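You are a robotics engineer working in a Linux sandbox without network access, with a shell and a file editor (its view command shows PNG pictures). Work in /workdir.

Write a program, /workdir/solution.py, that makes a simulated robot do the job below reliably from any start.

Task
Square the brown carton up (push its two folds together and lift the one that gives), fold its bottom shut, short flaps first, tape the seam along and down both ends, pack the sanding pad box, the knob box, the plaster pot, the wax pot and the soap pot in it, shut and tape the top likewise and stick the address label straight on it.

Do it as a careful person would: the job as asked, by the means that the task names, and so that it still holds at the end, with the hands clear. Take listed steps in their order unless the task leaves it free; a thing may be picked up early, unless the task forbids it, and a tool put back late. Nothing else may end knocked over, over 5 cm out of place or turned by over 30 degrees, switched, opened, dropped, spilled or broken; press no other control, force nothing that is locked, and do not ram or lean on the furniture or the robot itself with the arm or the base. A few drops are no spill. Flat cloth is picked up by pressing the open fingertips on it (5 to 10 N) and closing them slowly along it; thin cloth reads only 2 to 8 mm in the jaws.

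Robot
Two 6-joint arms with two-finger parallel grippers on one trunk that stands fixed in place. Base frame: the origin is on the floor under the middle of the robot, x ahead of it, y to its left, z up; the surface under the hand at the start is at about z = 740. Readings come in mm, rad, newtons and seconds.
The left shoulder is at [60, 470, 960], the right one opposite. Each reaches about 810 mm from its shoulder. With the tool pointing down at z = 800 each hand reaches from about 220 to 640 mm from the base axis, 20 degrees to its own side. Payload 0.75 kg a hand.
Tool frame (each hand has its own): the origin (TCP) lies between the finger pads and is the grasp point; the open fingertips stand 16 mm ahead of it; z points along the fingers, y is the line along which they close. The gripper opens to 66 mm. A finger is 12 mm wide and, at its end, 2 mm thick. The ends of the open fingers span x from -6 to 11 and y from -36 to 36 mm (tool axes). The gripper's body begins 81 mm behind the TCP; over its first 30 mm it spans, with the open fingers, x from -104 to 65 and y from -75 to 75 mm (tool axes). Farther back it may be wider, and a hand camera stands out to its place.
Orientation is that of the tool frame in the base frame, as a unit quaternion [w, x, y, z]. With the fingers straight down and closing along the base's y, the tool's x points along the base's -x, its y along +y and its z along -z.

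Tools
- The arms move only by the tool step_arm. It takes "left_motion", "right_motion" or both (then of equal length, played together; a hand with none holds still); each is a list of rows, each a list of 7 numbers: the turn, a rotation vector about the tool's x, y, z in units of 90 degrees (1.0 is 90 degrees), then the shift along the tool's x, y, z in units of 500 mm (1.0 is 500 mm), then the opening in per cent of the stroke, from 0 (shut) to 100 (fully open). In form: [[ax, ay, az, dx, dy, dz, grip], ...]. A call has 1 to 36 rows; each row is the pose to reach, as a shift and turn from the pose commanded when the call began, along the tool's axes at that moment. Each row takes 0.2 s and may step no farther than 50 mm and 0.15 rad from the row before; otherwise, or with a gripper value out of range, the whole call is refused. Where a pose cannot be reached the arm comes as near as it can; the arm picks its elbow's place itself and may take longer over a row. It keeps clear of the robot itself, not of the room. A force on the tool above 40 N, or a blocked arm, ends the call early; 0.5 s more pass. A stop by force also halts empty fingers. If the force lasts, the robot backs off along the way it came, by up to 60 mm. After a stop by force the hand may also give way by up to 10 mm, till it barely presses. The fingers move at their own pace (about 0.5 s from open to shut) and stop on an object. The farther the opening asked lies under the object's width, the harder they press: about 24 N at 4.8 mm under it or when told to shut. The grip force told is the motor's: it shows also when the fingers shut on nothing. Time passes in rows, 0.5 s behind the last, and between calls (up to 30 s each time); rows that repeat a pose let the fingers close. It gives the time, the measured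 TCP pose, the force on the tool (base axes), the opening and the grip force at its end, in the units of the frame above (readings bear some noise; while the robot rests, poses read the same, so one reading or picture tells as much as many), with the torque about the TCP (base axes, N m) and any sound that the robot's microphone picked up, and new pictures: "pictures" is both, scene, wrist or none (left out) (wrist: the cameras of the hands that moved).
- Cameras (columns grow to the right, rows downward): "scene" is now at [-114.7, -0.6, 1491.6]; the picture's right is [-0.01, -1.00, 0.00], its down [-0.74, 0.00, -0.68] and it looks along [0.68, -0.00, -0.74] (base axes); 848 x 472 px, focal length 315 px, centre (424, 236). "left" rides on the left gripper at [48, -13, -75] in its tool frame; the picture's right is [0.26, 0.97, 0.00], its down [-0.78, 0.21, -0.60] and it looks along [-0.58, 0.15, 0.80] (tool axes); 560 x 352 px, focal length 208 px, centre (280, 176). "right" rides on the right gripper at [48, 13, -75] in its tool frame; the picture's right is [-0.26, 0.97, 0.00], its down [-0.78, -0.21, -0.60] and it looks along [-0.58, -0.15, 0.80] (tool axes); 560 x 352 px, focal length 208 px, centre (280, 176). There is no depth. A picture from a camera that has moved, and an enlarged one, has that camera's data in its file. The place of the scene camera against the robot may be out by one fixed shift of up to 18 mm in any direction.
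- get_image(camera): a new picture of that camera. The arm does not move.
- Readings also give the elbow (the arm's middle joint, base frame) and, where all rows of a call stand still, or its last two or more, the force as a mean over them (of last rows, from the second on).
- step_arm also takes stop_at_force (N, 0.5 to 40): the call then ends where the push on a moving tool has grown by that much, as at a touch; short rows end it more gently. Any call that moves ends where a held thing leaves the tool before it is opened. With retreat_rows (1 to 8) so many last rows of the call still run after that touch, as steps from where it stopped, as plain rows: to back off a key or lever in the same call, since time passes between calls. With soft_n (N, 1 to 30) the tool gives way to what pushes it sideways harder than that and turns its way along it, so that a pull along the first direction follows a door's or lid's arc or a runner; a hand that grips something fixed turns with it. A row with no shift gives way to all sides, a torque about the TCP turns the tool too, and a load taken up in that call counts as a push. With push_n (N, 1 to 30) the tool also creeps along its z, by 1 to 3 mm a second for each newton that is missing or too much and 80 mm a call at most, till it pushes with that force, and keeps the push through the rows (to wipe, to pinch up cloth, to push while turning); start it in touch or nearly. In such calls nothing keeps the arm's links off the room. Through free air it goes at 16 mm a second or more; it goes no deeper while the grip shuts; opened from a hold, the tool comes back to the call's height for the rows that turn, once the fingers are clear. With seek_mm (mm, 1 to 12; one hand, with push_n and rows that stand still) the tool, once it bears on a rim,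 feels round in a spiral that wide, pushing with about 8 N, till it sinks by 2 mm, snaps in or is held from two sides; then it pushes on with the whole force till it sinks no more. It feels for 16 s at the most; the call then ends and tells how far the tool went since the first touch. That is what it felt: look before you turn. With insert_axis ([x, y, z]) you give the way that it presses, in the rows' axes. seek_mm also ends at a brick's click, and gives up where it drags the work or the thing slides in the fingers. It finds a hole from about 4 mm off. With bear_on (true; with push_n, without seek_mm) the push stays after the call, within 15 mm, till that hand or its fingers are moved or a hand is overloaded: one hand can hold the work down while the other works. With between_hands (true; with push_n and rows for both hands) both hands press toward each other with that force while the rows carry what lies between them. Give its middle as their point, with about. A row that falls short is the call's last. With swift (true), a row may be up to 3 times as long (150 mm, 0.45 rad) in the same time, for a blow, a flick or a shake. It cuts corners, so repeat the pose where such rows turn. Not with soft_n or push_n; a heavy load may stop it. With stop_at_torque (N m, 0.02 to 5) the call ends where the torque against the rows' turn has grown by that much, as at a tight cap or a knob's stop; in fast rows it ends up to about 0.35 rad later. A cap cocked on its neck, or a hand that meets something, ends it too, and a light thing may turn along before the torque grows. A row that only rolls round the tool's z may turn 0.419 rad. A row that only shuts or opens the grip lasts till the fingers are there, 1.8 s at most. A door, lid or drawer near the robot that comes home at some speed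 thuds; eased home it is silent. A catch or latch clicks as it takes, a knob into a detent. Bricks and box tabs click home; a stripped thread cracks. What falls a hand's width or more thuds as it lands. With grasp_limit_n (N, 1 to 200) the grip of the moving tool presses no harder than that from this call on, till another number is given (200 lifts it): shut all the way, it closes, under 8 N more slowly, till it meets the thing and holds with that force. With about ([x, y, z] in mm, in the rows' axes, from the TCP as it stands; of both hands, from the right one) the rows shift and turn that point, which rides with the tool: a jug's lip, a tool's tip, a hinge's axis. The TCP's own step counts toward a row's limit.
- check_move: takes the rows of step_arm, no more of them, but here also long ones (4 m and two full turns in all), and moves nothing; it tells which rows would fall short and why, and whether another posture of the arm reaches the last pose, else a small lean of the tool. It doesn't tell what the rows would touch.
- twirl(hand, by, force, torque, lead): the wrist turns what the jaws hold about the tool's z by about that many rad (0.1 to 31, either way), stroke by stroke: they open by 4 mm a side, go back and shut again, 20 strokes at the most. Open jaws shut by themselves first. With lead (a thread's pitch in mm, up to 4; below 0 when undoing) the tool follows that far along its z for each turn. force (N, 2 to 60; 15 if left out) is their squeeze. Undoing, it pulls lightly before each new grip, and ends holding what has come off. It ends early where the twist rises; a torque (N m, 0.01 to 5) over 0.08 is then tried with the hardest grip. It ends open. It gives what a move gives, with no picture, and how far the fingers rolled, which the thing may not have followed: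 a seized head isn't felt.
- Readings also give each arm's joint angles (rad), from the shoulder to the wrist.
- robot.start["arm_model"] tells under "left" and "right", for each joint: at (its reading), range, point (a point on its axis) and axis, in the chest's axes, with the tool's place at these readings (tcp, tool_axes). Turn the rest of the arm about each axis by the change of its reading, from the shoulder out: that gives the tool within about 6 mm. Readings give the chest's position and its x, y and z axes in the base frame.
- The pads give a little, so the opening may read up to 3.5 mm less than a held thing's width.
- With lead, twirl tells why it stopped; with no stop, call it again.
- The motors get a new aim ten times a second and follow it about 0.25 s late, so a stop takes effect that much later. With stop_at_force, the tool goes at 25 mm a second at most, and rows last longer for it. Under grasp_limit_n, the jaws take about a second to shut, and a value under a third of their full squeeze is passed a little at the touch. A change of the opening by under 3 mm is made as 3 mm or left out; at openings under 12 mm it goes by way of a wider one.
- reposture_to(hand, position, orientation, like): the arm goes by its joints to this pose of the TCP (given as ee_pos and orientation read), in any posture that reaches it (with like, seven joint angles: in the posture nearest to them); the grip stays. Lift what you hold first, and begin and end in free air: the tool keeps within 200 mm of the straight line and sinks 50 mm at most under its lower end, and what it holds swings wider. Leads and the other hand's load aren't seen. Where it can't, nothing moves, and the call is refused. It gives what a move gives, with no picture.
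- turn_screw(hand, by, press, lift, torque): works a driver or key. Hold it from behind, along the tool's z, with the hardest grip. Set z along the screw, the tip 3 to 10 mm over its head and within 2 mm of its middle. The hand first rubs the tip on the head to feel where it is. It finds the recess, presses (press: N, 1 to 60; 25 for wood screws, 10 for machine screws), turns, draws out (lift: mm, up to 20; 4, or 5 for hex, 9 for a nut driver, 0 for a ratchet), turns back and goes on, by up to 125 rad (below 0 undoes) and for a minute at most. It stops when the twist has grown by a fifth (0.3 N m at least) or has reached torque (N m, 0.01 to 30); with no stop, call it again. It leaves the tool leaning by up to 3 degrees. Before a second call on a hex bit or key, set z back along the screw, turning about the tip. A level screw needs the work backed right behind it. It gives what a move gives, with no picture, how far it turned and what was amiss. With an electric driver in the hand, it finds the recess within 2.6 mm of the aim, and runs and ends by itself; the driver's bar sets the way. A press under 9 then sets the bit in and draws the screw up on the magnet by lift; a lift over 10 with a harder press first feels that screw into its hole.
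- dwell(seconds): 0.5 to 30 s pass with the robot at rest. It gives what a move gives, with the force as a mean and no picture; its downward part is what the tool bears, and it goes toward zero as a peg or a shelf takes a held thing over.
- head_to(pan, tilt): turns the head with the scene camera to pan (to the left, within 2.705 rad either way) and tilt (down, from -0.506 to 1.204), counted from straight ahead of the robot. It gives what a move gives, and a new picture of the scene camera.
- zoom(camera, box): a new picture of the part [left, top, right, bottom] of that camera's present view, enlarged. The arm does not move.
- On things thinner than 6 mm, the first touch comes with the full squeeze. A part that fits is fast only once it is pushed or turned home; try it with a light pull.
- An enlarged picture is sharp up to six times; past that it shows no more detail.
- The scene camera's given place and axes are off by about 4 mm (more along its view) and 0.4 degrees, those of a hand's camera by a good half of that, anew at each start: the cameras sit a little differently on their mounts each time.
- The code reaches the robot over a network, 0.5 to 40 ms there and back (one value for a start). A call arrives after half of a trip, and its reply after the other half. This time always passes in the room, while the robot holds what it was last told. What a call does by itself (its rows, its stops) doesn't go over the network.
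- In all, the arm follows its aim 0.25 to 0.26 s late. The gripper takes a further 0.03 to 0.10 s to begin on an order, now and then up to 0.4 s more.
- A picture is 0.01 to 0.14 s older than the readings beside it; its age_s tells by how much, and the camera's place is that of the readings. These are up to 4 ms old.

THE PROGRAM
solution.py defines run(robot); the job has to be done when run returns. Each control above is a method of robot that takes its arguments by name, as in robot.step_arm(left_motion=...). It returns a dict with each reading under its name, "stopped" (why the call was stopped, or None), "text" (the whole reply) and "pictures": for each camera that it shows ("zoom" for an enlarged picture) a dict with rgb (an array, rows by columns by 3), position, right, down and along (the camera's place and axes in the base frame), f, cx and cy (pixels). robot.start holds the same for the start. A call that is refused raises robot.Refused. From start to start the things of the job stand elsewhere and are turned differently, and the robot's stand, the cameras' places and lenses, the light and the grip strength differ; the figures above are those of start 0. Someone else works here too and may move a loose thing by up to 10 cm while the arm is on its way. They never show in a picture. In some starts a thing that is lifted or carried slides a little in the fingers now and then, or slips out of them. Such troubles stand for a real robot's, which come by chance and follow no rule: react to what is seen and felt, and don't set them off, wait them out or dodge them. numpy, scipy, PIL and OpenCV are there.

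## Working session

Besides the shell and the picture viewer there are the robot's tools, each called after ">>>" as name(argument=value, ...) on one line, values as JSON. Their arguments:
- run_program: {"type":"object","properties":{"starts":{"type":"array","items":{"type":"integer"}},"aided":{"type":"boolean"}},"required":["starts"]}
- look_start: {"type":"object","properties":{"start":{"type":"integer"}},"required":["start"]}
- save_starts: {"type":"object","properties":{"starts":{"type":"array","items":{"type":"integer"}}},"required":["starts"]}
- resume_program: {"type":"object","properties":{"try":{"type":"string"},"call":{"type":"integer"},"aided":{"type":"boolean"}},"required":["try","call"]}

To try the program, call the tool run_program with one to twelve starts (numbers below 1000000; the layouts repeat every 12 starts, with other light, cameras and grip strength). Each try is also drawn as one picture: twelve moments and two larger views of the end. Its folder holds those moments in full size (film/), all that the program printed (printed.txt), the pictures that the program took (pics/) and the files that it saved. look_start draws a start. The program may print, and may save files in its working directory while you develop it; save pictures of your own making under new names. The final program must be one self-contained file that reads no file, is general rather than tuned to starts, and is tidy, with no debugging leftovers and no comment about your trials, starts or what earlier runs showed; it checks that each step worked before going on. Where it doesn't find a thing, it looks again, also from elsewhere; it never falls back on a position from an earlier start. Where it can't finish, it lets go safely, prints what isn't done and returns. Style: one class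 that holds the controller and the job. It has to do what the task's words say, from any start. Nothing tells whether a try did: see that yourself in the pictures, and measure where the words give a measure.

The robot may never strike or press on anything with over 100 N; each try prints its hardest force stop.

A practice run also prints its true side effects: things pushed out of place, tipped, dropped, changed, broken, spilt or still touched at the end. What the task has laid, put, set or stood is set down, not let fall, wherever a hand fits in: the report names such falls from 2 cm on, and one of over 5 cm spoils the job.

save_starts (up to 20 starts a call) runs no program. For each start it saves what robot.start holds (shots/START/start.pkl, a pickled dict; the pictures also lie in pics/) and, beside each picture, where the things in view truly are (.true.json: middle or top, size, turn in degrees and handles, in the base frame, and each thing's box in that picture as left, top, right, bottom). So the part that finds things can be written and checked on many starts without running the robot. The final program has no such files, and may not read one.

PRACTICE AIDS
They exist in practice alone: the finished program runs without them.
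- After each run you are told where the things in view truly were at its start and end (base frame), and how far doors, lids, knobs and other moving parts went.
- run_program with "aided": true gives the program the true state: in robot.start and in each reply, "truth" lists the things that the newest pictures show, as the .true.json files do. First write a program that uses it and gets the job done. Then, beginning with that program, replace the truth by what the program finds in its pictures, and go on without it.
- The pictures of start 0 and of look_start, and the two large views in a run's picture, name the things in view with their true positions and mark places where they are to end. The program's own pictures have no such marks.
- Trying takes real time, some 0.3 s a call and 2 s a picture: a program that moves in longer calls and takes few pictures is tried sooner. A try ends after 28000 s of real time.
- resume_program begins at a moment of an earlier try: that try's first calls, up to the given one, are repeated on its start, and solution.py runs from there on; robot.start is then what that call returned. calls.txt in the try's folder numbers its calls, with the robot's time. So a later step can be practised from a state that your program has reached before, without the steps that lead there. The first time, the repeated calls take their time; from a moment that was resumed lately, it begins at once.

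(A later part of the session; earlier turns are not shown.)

```bash
cd /workdir && ls && wc -l src/*.py dev/*.py && cat src/00_head.py src/10_math.py
```

```text
__pycache__
dev
pics
runs
shots
solution.py
src
start0
tmp
    57 src/00_head.py
   191 src/10_math.py
   175 src/20_control.py
   146 src/30_sight.py
   170 src/40_find.py
   107 src/50_square.py
   153 src/55_fold.py
   111 src/60_tape.py
   152 src/70_pack.py
     4 src/90_run.py
    18 dev/cal.py
    67 dev/cal2.py
    43 dev/cal3.py
    15 dev/calo.py
   100 dev/dry.py
     2 dev/e1.py
     2 dev/e2.py
     5 dev/ed.py
    45 dev/geo.py
    89 dev/harness.py
    18 dev/lay.py
     6 dev/lays.py
   230 dev/lib.py
    13 dev/lk.py
     9 dev/mont.py
    18 dev/off.py
    11 dev/ov.py
    16 dev/ov2.py
    24 dev/pk.py
    41 dev/pk2.py
    22 dev/rect.py
    47 dev/st.py
     9 dev/t.py
    11 dev/t2.py
     5 dev/t3.py
    38 dev/t4.py
    10 dev/t5.py
    22 dev/vk.py
    14 dev/vk2.py
     8 dev/vk3.py
  2224 total
"""Make up a carton, pack it, tape it shut and label it with a two-armed robot.

Lengths are in mm, forces in N and angles in degrees; only joint angles are in rad.
"""
import re
from collections import namedtuple
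from itertools import product
from types import SimpleNamespace

import cv2
import numpy as np
from scipy.optimize import least_squares
from scipy.spatial.transform import Rotation

X, Y, Z = np.eye(3)
HANDS = ('left', 'right')
SIDE = {'left': 1, 'right': -1}
TABLE = 740.0
WALL, FLAP, CARD = 103.5, 85.5, 3.5      # the carton's height, and what upright or shut flaps add to it
BOTTOM_UP, UPRIGHT = 83.0, 0.0           # how much higher the carton stands on its flaps, and on its bottom
WORK_AZIMUTH = -39.0                     # turned so, and at these places, both arms reach all of the carton
WORK_PLACE = {BOTTOM_UP: np.array([398.0, -44.0]), UPRIGHT: np.array([405.0, -34.0])}

# The goods. place is where each goes in the carton: along, across and above the table. The hand barely fits
# between the flaps, so it points in at yaw from the carton's length and at lean from the vertical.
Thing = namedtuple('Thing', 'name size round colour place yaw lean', defaults=(None,) * 4)
GOODS = (Thing('sanding pad box', (85, 50, 34), False, (70, 110, 55), (69, 0, 7), 0, 28),
         Thing('knob box', (50, 45, 40), False, (150, 52, 40), (72, 0, 41), 0, 28),
         Thing('plaster pot', (54, 54, 62), True, (212, 204, 186), (-8, 38, 3.5), 58, 32),
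         Thing('wax pot', (54, 54, 40), True, (198, 160, 60), (-61, -2, 7), 5, -8),
         Thing('soap pot', (42, 42, 68), True, (66, 115, 160), (-3, -37, 3.5), -61, 27))
BOARD = TABLE + 9                        # the goods stand on it

# The tape gun, in its own axes: x from the handle to the head, z along the roll's axle.
HANDLE, ROLLER, ROLL = np.array([[-48.0, -18.5, 0.0], [141.5, -50.5, 0.0], [38.0, 9.5, 0.0]])
GUN_PARTS = ((Thing('roll', (106, 106, 56), True), (38, 9.5, -29)),
             (Thing('handle', (130, 22, 43), False), (-88, -18.5, -29)))
RED, ORANGE, WHITE = (165, 35, 30), (175, 100, 35), (225, 222, 220)

# The arms.
SHOULDER = np.array([60.0, 470.0, 960.0])
UPPER_ARM = np.array([59.55, 0.0, 300.0])
FOREARM, WRIST_TO_TOOL = 300.0, 199.7
SPAN = 597.0                                          # the most that is asked from the shoulder to the wrist
TOOL_IN_WRIST = np.array([[0.0, 0, 1], [0, 1, 0], [-1, 0, 0]])
JOINT_MIN = np.array([-3.0, -1.77, 0.35, -3.0, 0.15, -3.0])   # short of a straight elbow or wrist
JOINT_MAX = np.array([3.0, 1.17, 3.05, 3.0, 2.15, 3.0])
DEAD_BAND = np.array([4, 10, 5, 3, 2, 6]) / 1000      # rad that a joint trails its command
STIFFNESS = np.array([55, 280, 280, 25, 100, 25.0])   # N m per rad
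FINGERTIP = np.array([2.0, 0.0, 16.0])                # in the tool's axes
STILL = 1.0                                           # seconds until a picture shows a moved arm at rest
PARKED = np.radians([-30, -35, 130, 0, 85, 0])
CALIBRATION_POSES = np.radians([
    [34, 44, 43, -20, 95, -118], [38, -9, 127, -28, 30, -89], [9, 1, 112, 13, 65, -72],
    [55, 5, 105, -30, 73, -33], [30, 25, 76, 35, 98, 31], [21, 17, 107, 64, 38, 64],
    [25, 35, 58, 25, 82, 134]])

# A pose of the tool with the opening (per cent) and the force to exert; None keeps the last value.
Way = namedtuple('Way', 'p R grip push', defaults=(None,) * 4)
# A picture and its camera; the columns of axes are right, down and along.
View = namedtuple('View', 'rgb origin axes f centre')
# How a thing looks, in its own axes: its edges, and points of it that have a colour.
Shape = namedtuple('Shape', 'lines spots colour', defaults=(None, None))
# The pose of the lifted tape gun in the tool's axes.
GUN_IN_HAND = Way(np.array([46.8, -18.0, 30.8]), np.array([[0.6756, 0, 0.7373], [0, -1, 0], [0.7373, 0, -0.6756]]))


class Trouble(Exception):
    """A step of the job did not work."""


class Stopped(Trouble):
    """A move did not run to its end."""


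def vec(*values):
    return np.array(values, float)


def unit(v):
    return np.asarray(v, float) / np.linalg.norm(v)


def turn(axis, degrees):
    return Rotation.from_rotvec(unit(axis) * np.radians(degrees)).as_matrix()


def rotvec(R):
    return Rotation.from_matrix(R).as_rotvec()


def from_rotvec(v):
    return Rotation.from_rotvec(v).as_matrix()


def heading(azimuth, dip=0.0):
    """The direction at this azimuth (from x to the left) and this far below the horizontal."""
    a, d = np.radians([azimuth, dip])
    return vec(np.cos(a) * np.cos(d), np.sin(a) * np.cos(d), -np.sin(d))


def azimuth_of(v):
    return float(np.degrees(np.arctan2(v[1], v[0])))


def wrap(degrees, period=360.0):
    return (degrees + period / 2) % period - period / 2


def frame(z, x=None, y=None):
    """The axes whose z is given and whose x (or y) lies as near as it can to the given one."""
    z = unit(z)
    x = unit(np.cross(y, z) if x is None else x - z * (z @ x))
    return np.c_[x, np.cross(z, x), z]


def tip_at(p, R, grip=None, push=None, point=FINGERTIP):
    """The way point that brings this point of the tool to p."""
    return Way(np.asarray(p, float) - R @ point, R, grip, push)


def about(i, rad):
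    """The rotation about coordinate axis i."""
    c, s, j, k = np.cos(rad), np.sin(rad), (i + 1) % 3, (i + 2) % 3
    R = np.eye(3)
    R[j, j], R[j, k], R[k, j], R[k, k] = c, -s, s, c
    return R


def forward(hand, q):
    """The tool's pose at these joint angles."""
    s = -SIDE[hand]
    upper = about(2, s * q[0]) @ about(1, q[1])
    fore = upper @ about(1, q[2] - np.pi / 2)
    last = fore @ about(0, s * q[3]) @ about(1, q[4]) @ about(0, s * q[5])
    wrist = SHOULDER * vec(1, -s, 1) + upper @ UPPER_ARM + fore[:, 0] * FOREARM
    return wrist + last[:, 0] * WRIST_TO_TOOL, last @ TOOL_IN_WRIST


def inverse(hand, p, R):
    """The joint angles for a pose, with the elbow up and the wrist bent down; limits are not looked at."""
    s = -SIDE[hand]
    wrist = p - R[:, 2] * WRIST_TO_TOOL - SHOULDER * vec(1, -s, 1)
    swivel, out = np.arctan2(wrist[1], wrist[0]), np.hypot(wrist[0], wrist[1])
    upper, span = np.linalg.norm(UPPER_ARM), np.linalg.norm(wrist)
    cosine = (upper ** 2 + span ** 2 - FOREARM ** 2) / (2 * upper * span)
    if abs(cosine) > 1:
        raise Trouble(f'the {hand} arm cannot reach {np.round(p)}')
    lean = np.arctan2(out, wrist[2]) - np.arccos(cosine) - np.arctan2(UPPER_ARM[0], UPPER_ARM[2])
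    elbow = about(1, lean) @ UPPER_ARM
    pitch = np.arctan2(elbow[2] - wrist[2], out - elbow[0])
    M = (about(2, swivel) @ about(1, pitch)).T @ R @ TOOL_IN_WRIST.T
    return vec(s * swivel, lean, pitch + np.pi / 2 - lean, s * np.arctan2(M[1, 0], -M[2, 0]),
               np.arccos(np.clip(M[0, 0], -1, 1)), s * np.arctan2(M[0, 1], M[0, 2]))


def lean_into_reach(hand, way, point=0 * Z):
    """The way point, leant a little about this point of the tool where the arm would be stretched out."""
    pivot = way.p + way.R @ point
    wrist, shoulder = way.p - way.R[:, 2] * WRIST_TO_TOOL - pivot, SHOULDER * vec(1, SIDE[hand], 1) - pivot
    a, b = np.linalg.norm(wrist), np.linalg.norm(shoulder)
    now, most = np.arccos(np.clip(vec(wrist @ shoulder, (a * a + b * b - SPAN ** 2) / 2) / (a * b), -1, 1))
    if now <= most:
        return way
    R = from_rotvec(unit(np.cross(wrist, shoulder)) * min(now - most, 0.2)) @ way.R
    return way._replace(p=pivot - R @ point, R=R)


def ease(hand, path):
    """How far, in rad, the arm stays from its limits along a path; below zero it cannot follow it."""
    poses = [path[0][:2]]
    for way in path[1:]:
        p, R = poses[-1]
        spin = rotvec(R.T @ way.R)
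        count = int(max(np.linalg.norm(way.p - p) / 25, np.linalg.norm(spin) / 0.12)) + 1
        poses += [(p + f * (way.p - p), R @ from_rotvec(f * spin)) for f in np.arange(1, count + 1) / count]
    try:
        q = np.unwrap([inverse(hand, *lean_into_reach(hand, Way(p, R))[:2]) for p, R in poses], axis=0)
    except Trouble:
        return -1.0
    return min((q - JOINT_MIN).min(), (JOINT_MAX - q).min())


def jacobian(hand, q, point):
    """The shift in m of a point of the tool for each rad of each joint."""
    places = np.array([p + R @ point for p, R in (forward(hand, q + d) for d in np.eye(7, 6) * 1e-5)])
    return (places[:6] - places[6]).T * 100


def project(view, points):
    d = (np.asarray(points, float) - view.origin) @ view.axes
    return view.centre + view.f * d[..., :2] / np.maximum(d[..., 2:], 1e-3)


def cast(view, pixels, z):
    """Where the rays through these pixels meet the height z."""
    d = (np.asarray(pixels, float) - view.centre) / view.f
    d = np.concatenate([d, np.ones_like(d[..., :1])], -1) @ view.axes.T
    return view.origin + d * ((z - view.origin[2]) / d[..., 2])[..., None]


def sample(image, pixels):
    """The image at a two-dimensional array of pixel places; zero outside it."""
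    return cv2.remap(image, pixels.astype(np.float32) - 0.5, None, cv2.INTER_LINEAR)


def chain(*points):
    """The lines from each point to the next."""
    return list(zip(points, points[1:]))


def ring(centre, radius, first=0.0, last=360.0, count=12):
    return [centre + radius * heading(azimuth) for azimuth in np.linspace(first, last, count + 1)]


def rectangle(centre, length, width):
    return [centre + vec(x * length, y * width, 0) / 2 for x, y in ((-1, -1), (1, -1), (1, 1), (-1, 1), (-1, -1))]


def box_edges(corners, eye):
    """The edges that are seen from eye of an upright box with these top corners round the z axis."""
    lines = chain(*corners)
    for a, b in chain(*corners):
        if (eye - a)[:2] @ (a + b)[:2] > 0:
            lines += chain(a, a - a * Z, b - b * Z, b)
    return lines


def hand_outline(gap):
    """Points on the underside of the gripper, in the tool's axes."""
    fingers = [(x * (6 + back / 3), y * (gap / 2 + 2 + 0.36 * back), -back)
               for x, y, back in product((-1, 0, 1), (-1, 1), range(0, 80, 10))]
    rail = product((-24, 20), range(-75, 76, 15), [-88])
    cameras = [*product((38, 63), (-25, 0, 25), [-82]), *product([-103], (-22, 22), [-112])]
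    return FINGERTIP + [*fingers, *rail, *cameras]


def room_round(things, points):
    """How near a set of points comes to any of these pairs of a standing thing and its pose."""
    room = np.inf
    for thing, pose in things:
        x, y, z = np.moveaxis((points - pose.p) @ pose.R, -1, 0)
        length, width, height = thing.size
        beside = np.hypot(x, y) - length / 2 if thing.round else np.maximum(abs(x) - length / 2, abs(y) - width / 2)
        room = np.minimum(room, np.maximum(beside, z - height).min(-1))
    return room
```

```bash
cd /workdir && cat src/20_control.py src/30_sight.py
```

```text
class Packer:
    """The controller of both arms, the robot's sight and the job."""

    def __init__(self, robot):
        self.robot = robot
        self.reading = robot.start
        self.scene_error = np.zeros(6)
        self.carton = None   # where the carton was last seen or put
        self.gun = None      # where the gun belongs, while it is in the hand
        self.arms = {}
        for hand in HANDS:
            self.arms[hand] = SimpleNamespace(offset=np.zeros(6), mount=np.zeros(6), bias=np.zeros(6), grip=100.0,
                                              load=None, weight=0.0, contact=np.zeros(3))
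            self.adopt_pose(hand)

    # ---------------------------------------------------------------- arm control

    def call(self, control, **arguments):
        reply = getattr(self.robot, control)(**arguments)
        if 'left_ee_pos' in reply:
            self.reading = reply
        return reply

    def read_pose(self, hand):
        w, x, y, z = self.reading[hand + '_orientation']
        return vec(*self.reading[hand + '_ee_pos']), Rotation.from_quat([x, y, z, w]).as_matrix()

    def read_joints(self, hand):
        return np.delete(vec(*self.reading[hand + '_joint angles']), 2)

    def joints(self, hand):
        """The true joint angles."""
        return self.read_joints(hand) + self.arms[hand].offset

    def pose(self, hand):
        """The true pose of the tool."""
        p, R = self.read_pose(hand)
        (p0, R0), (p1, R1) = forward(hand, self.read_joints(hand)), forward(hand, self.joints(hand))
        return p + p1 - p0, R1 @ R0.T @ R

    def point(self, hand, point=FINGERTIP):
        p, R = self.pose(hand)
        return p + R @ point

    def width(self, hand):
        return self.reading[hand + '_grip_width']

    def adopt_pose(self, hand):
        """Take the measured pose as the commanded one, as the robot does after a stop."""
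        arm = self.arms[hand]
        arm.command = self.read_pose(hand)
        arm.way = Way(*self.pose(hand), arm.grip, np.zeros(3))
        arm.q = inverse(hand, arm.way.p, arm.way.R)
        arm.trend, arm.bias = np.zeros((2, 6))

    def command_for(self, hand, way):
        """The command that brings the soft, rubbing joints to a way point with its force."""
        arm = self.arms[hand]
        way = lean_into_reach(hand, way, arm.contact)
        q = inverse(hand, way.p, way.R)
        arm.trend = np.clip(arm.trend + (q - arm.q) / 0.002, -1, 1)
        arm.q, arm.way, arm.grip = q, way, way.grip
        q = q - arm.offset + arm.bias + DEAD_BAND * arm.trend
        if way.push.any() or arm.weight:
            q = q + jacobian(hand, arm.q, arm.contact).T @ (way.push + arm.weight * Z) / STIFFNESS
        arm.command = forward(hand, q)
        return arm.command

    def rows_through(self, paths, step, swing, ramp):
        """Way points for the hands, cut into rows that run together."""
        rows = {hand: [self.arms[hand].way] for hand in paths}
        for i in range(max(map(len, paths.values()))):
            legs, count = {}, 1
            for hand, path in paths.items():
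                old = rows[hand][-1]
                new = Way(*(o if n is None else n for o, n in zip(old, path[min(i, len(path) - 1)])))
                legs[hand] = old, new, rotvec(old.R.T @ new.R)
                need = (np.linalg.norm(new.p - old.p) / step, np.degrees(np.linalg.norm(legs[hand][2])) / swing,
                        np.linalg.norm(new.push - old.push) / 6)
                count = max(count, int(np.ceil(max(need) - 1e-6)))
            for hand, (old, new, spin) in legs.items():
                for f in np.arange(1, count + 1) / count:
                    rows[hand].append(Way(old.p + f * (new.p - old.p), old.R @ from_rotvec(f * spin),
                                          old.grip + f * (new.grip - old.grip) if ramp else new.grip,
                                          old.push + f * (new.push - old.push)))
        return {hand: path[1:] for hand, path in rows.items()}

    def motion(self, hand, ways):
        """Way points as the rows of step_arm."""
        p0, R0 = self.arms[hand].command
        commands = [(*self.command_for(hand, way), way.grip) for way in ways]
        return [np.r_[rotvec(R0.T @ R) / (np.pi / 2), (p - p0) @ R0 / 500, grip].tolist() for p, R, grip in commands]

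    def move(self, left=None, right=None, step=30.0, swing=6.5, ramp=False, **options):
        """Move through way points in straight lines."""
        paths = {hand: [path] if isinstance(path, Way) else path
                 for hand, path in zip(HANDS, (left, right)) if path is not None}
        rows = self.rows_through(paths, step, swing, ramp)
        while count := min(map(len, rows.values())):
            motions = {hand + '_motion': self.motion(hand, ways[:36]) for hand, ways in rows.items()}
            reply, done = self.call('step_arm', **motions, **options), 36
            lost = re.search(r'row (\d+) \((\w+) hand\): the held thing left', reply['stopped'] or '')
            if lost and not self.arms[lost[2]].load:   # only a flap has left the open fingers
                rows = {hand: rows.get(hand, count * [arm.way]) for hand, arm in self.arms.items()}
                done = max(int(lost[1]) - 2, 0)
                for hand, arm in self.arms.items():
                    arm.command = self.read_pose(hand)
            elif reply['stopped'] or 'out of reach' in reply['text']:
                for hand in HANDS if reply['stopped'] else rows:
                    self.adopt_pose(hand)
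                raise Stopped(reply['stopped'] or 'an arm fell short')
            rows = {hand: ways[done:] for hand, ways in rows.items()}

    def shift(self, left=None, right=None, **options):
        ways = {hand: Way(self.arms[hand].way.p + by) for hand, by in zip(HANDS, (left, right)) if by is not None}
        self.move(**ways, **options)

    def settle(self, *hands, within=1.5, tries=3):
        """Close the loop on the measured joints until the hands stand where they are wanted."""
        for _ in range(tries):
            ways = {}
            for hand in hands:
                arm, (p, R) = self.arms[hand], self.pose(hand)
                if np.linalg.norm(p - arm.way.p) < within and np.linalg.norm(rotvec(R.T @ arm.way.R)) < 0.02:
                    continue
                error = np.clip(arm.q - inverse(hand, p, R), -0.03, 0.03)
                large = np.abs(error) > vec(1.2, 1.2, 1.5, 8, 3, 8) / 1000
                reverses = large & (np.sign(error) * arm.trend < 0.9)
                arm.bias = np.clip(arm.bias + large * np.where(reverses, 0.6, 0.9) * error, -0.04, 0.04)
                arm.trend = np.where(reverses, 0.8 * np.sign(error), arm.trend)
                ways[hand] = arm.way
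            if not ways:
                return
            self.move(**ways)

    def swing_to(self, left=None, right=None, grip=None):
        """Move the joints straight to these angles."""
        goals = {hand: q for hand, q in zip(HANDS, (left, right)) if q is not None}
        count = 1
        for hand, q in goals.items():
            poses = [forward(hand, c) for c in np.linspace(self.arms[hand].q, q, 21)]
            for (p0, R0), (p1, R1) in zip(poses, poses[1:]):
                need = max(np.linalg.norm(p1 - p0) / 36, np.linalg.norm(rotvec(R0.T @ R1)) / 0.12)
                count = max(count, int(np.ceil(20 * need)), int(np.abs(q - self.arms[hand].q).max() / 0.15))
        paths = {hand: [Way(*forward(hand, c), grip, np.zeros(3))
                        for c in np.linspace(self.arms[hand].q, q, count + 1)[1:]] for hand, q in goals.items()}
        self.move(**paths, step=40, swing=7.5)

    def enter(self, left=None, right=None, grip=None):
        """Swing the hands to the start of their paths, after checking that they can follow them."""
        paths = {hand: path for hand, path in zip(HANDS, (left, right)) if path is not None}
        if any(ease(hand, path) < 0 for hand, path in paths.items()):
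            raise Trouble('the work lies out of reach')
        self.swing_to(**{hand: inverse(hand, *lean_into_reach(hand, path[0])[:2]) for hand, path in paths.items()},
                      grip=grip)

    def park(self, *hands):
        self.swing_to(**{hand: PARKED for hand in hands or HANDS})

    @staticmethod
    def per_hand(stages):
        """A list of way points for both hands, as one path for each hand."""
        return {hand: [stage[hand] for stage in stages] for hand in stages[0]}

    def touch(self, hand, by, force=9.0):
        """Creep on until something is touched; tell whether it was."""
        try:
            self.shift(**{hand: by}, step=3, stop_at_force=force)
        except Stopped:
            return True
        return False

    def wait(self, seconds):
        self.call('dwell', seconds=seconds)

    # ---------------------------------------------------------------- cameras and calibration

    def picture(self, camera, box=None):
        """A new picture with the camera's place as the robot reads it."""
        if box is None:
            data = self.call('get_image', camera=camera)['pictures'][camera]
        else:
            data = self.call('zoom', camera=camera, box=[int(b) for b in box])['pictures']['zoom']
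        return self.view_of(data)

    @staticmethod
    def view_of(data):
        axes = np.array([data[name] for name in ('right', 'down', 'along')], float).T
        return View(data['rgb'], vec(*data['position']), axes, data['f'], vec(data['cx'], data['cy']))

    @staticmethod
    def true_scene_view(view, error):
        return view._replace(origin=view.origin + error[:3], axes=from_rotvec(error[3:]) @ view.axes)

    @staticmethod
    def true_hand_view(view, hand, q, offset, mount):
        (p0, R0), (p1, R1) = forward(hand, q), forward(hand, q + offset)
        return view._replace(origin=p1 + R1 @ ((view.origin - p0) @ R0 + mount[:3]),
                             axes=R1 @ from_rotvec(mount[3:]) @ R0.T @ view.axes)

    def box_round(self, points):
        """The part of the scene camera's picture that holds these points."""
        height, width = self.overview.rgb.shape[:2]
        pixels = project(self.true_scene_view(self.overview, self.scene_error), points)
        low, high = pixels.min(0), pixels.max(0)
        size = np.minimum(max(*((high - low) / (width, height)), 1 / 6), 1) * vec(width, height)
        corner = np.clip((low + high - size) / 2, 0, (width, height) - size)
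        return np.r_[corner, corner + size]

    def look_at(self, centre, size):
        """An enlarged picture of the space of this size round centre, by the scene camera."""
        corners = centre + np.array(list(product((-0.5, 0.5), repeat=3))) * size
        return self.true_scene_view(self.picture('scene', self.box_round(corners)), self.scene_error)

    def look_from(self, hand):
        self.wait(STILL)
        view, arm = self.picture(hand), self.arms[hand]
        return self.true_hand_view(view, hand, self.read_joints(hand), arm.offset, arm.mount)

    @staticmethod
    def texture(view, ground):
        """The fine pattern that a view shows at a grid of points, and where it is not hidden by the robot."""
        rgb = sample(view.rgb, project(view, ground))
        seen = cv2.morphologyEx(np.uint8((rgb[..., 0] > 45) & (rgb[..., 0] >= rgb[..., 2])),
                                cv2.MORPH_CLOSE, np.ones((7, 7)))
        grey = np.log(rgb.mean(-1, dtype=np.float32) + 25)
        return cv2.GaussianBlur(grey, (0, 0), 1) - cv2.GaussianBlur(grey, (0, 0), 5), seen

    def match_patches(self, view, ground, pattern, known, reach):
        """Pairs of a pixel in a hand's view and the point of the map that looks the same."""
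        half = 16
        own, seen = self.texture(view, ground)
        usable = cv2.erode(seen, np.ones((2 * half + 5,) * 2)) & known
        edge, pixels, points = half + reach, [], []
        for i, j in np.argwhere(usable[edge:-edge:18, edge:-edge:18]) * 18 + edge:
            likeness = cv2.matchTemplate(pattern[i - edge:i + edge + 1, j - edge:j + edge + 1],
                                         own[i - half:i + half + 1, j - half:j + half + 1], cv2.TM_CCOEFF_NORMED)
            a, b = np.unravel_index(likeness.argmax(), likeness.shape)
            if likeness[a, b] < 0.55 or min(a, b) < 1 or max(a, b) >= 2 * reach:
                continue
            lines = np.array([likeness[a - 1:a + 2, b], likeness[a, b - 1:b + 2]])
            sharpness = 2 * lines[:, 1] - lines[:, 0] - lines[:, 2]
            if sharpness.min() > 0.03:
                pixels.append(project(view, ground[i, j]))
                points.append(ground[i + a - reach, j + b - reach]
                              + np.r_[(lines[:, 2] - lines[:, 0]) / (2 * sharpness), 0])
        return np.reshape(pixels, (-1, 2)), np.reshape(points, (-1, 3))

    def table_map(self, tiles, error):
        """A map of the table with a point per mm: the points, their pattern, and where that is known."""
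        views = [self.true_scene_view(tile, error) for tile in tiles]
        ground = np.stack(np.broadcast_arrays(*np.ogrid[200:760, -620:620], TABLE), -1)
        flat = self.find_flat(views[0])
        if flat is not None:
            u, w, _ = np.moveaxis((ground - flat.p) @ flat.R, -1, 0)
            inside = (np.abs(w) < 135) & (u > -120) & (u < 291)
            ground[inside, 2] += np.interp(u[inside], [-120, 50], [7.5, 13.5])
        pattern, known = np.zeros(ground.shape[:2], np.float32), np.zeros(ground.shape[:2], np.uint8)
        for view in views:
            own, seen = self.texture(view, ground)
            seen = cv2.erode(seen, np.ones((25, 25)))
            pattern, known = np.where(seen, own, pattern), known | seen
        return ground, pattern, known

    def fit_errors(self, tiles, shots):
        """The errors of the scene camera, the joints and the hand cameras that make all views agree."""
        spread = np.r_[[12] * 3, [0.012] * 3, np.tile(np.r_[[0.04] * 6, [2] * 3, [0.004] * 3], 2)]

        def hand_view(x, hand, q, view):
            offset, mount = (x * spread)[6:].reshape(2, 2, 6)[HANDS.index(hand)]
            return self.true_hand_view(view, hand, q, offset, mount)

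        def misfit(x, pairs):
            scene = self.true_scene_view(tiles[0], (x * spread)[:6])
            return np.concatenate([project(hand_view(x, *shot), cast(scene, theirs, z)) - pixels
                                   for shot, pixels, theirs, z in pairs])

        x = np.zeros(len(spread))
        for reach, scales in ((45, np.geomspace(15, 1.5, 10)), (12, np.geomspace(2, 0.5, 6)), (5, [0.3] * 6)):
            ground, pattern, known = self.table_map(tiles, (x * spread)[:6])
            scene, pairs = self.true_scene_view(tiles[0], (x * spread)[:6]), []
            for shot in shots:
                pixels, points = self.match_patches(hand_view(x, *shot), ground, pattern, known, reach)
                pairs.append((shot, pixels, project(scene, points), points[:, 2]))
            for scale in scales:
                errors = misfit(x, pairs)
                weight = np.repeat(1 / np.hypot(scale, np.linalg.norm(errors, axis=1)), 2)
                slopes = np.stack([(misfit(x + d, pairs) - errors).ravel() for d in np.eye(len(x)) * 1e-4], 1) * 1e4
                slopes *= weight[:, None]
                x = x - np.linalg.solve(slopes.T @ slopes + 4 * np.eye(len(x)),
                                        slopes.T @ (errors.ravel() * weight) + 4 * x)
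        agreeing = [(np.linalg.norm(misfit(x, [pair]), axis=1) < 1).sum() for pair in pairs]
        self.dbg = slopes, spread, pairs, x, misfit
        return x * spread, np.reshape(agreeing, (-1, 2))

    def calibrate(self):
        """Measure how the readings are off, by comparing the hands' views of the table with the head's."""
        self.park()
        self.call('head_to', pan=0.0, tilt=0.88)
        self.wait(STILL)
        self.overview = self.picture('scene')
        for _ in range(3):
            tiles = [self.look_at(vec(x, y, TABLE), size) for x, y, size in (
                (450, 0, (480, 640, 0)), (360, 340, (280, 400, 0)), (360, -340, (280, 400, 0)),
                (360, 0, (280, 400, 0)), (610, 0, (280, 500, 0)))]
            shots = []
            for q in CALIBRATION_POSES:
                self.swing_to(q, q, grip=100.0)
                self.wait(STILL)
                shots += [(hand, self.read_joints(hand), self.picture(hand)) for hand in HANDS]
            self.park()
            errors, agreeing = self.fit_errors(tiles, shots)
            if (agreeing > 25).sum(0).min() >= 5:
                self.scene_error = errors[:6]
                for hand, (offset, mount) in zip(HANDS, errors[6:].reshape(2, 2, 6)):
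                    arm = self.arms[hand]
                    arm.offset, arm.mount, arm.q = offset, mount, arm.q + offset
                    arm.way = Way(*forward(hand, arm.q), arm.grip, np.zeros(3))
                return
        raise Trouble('the cameras could not be calibrated')
```

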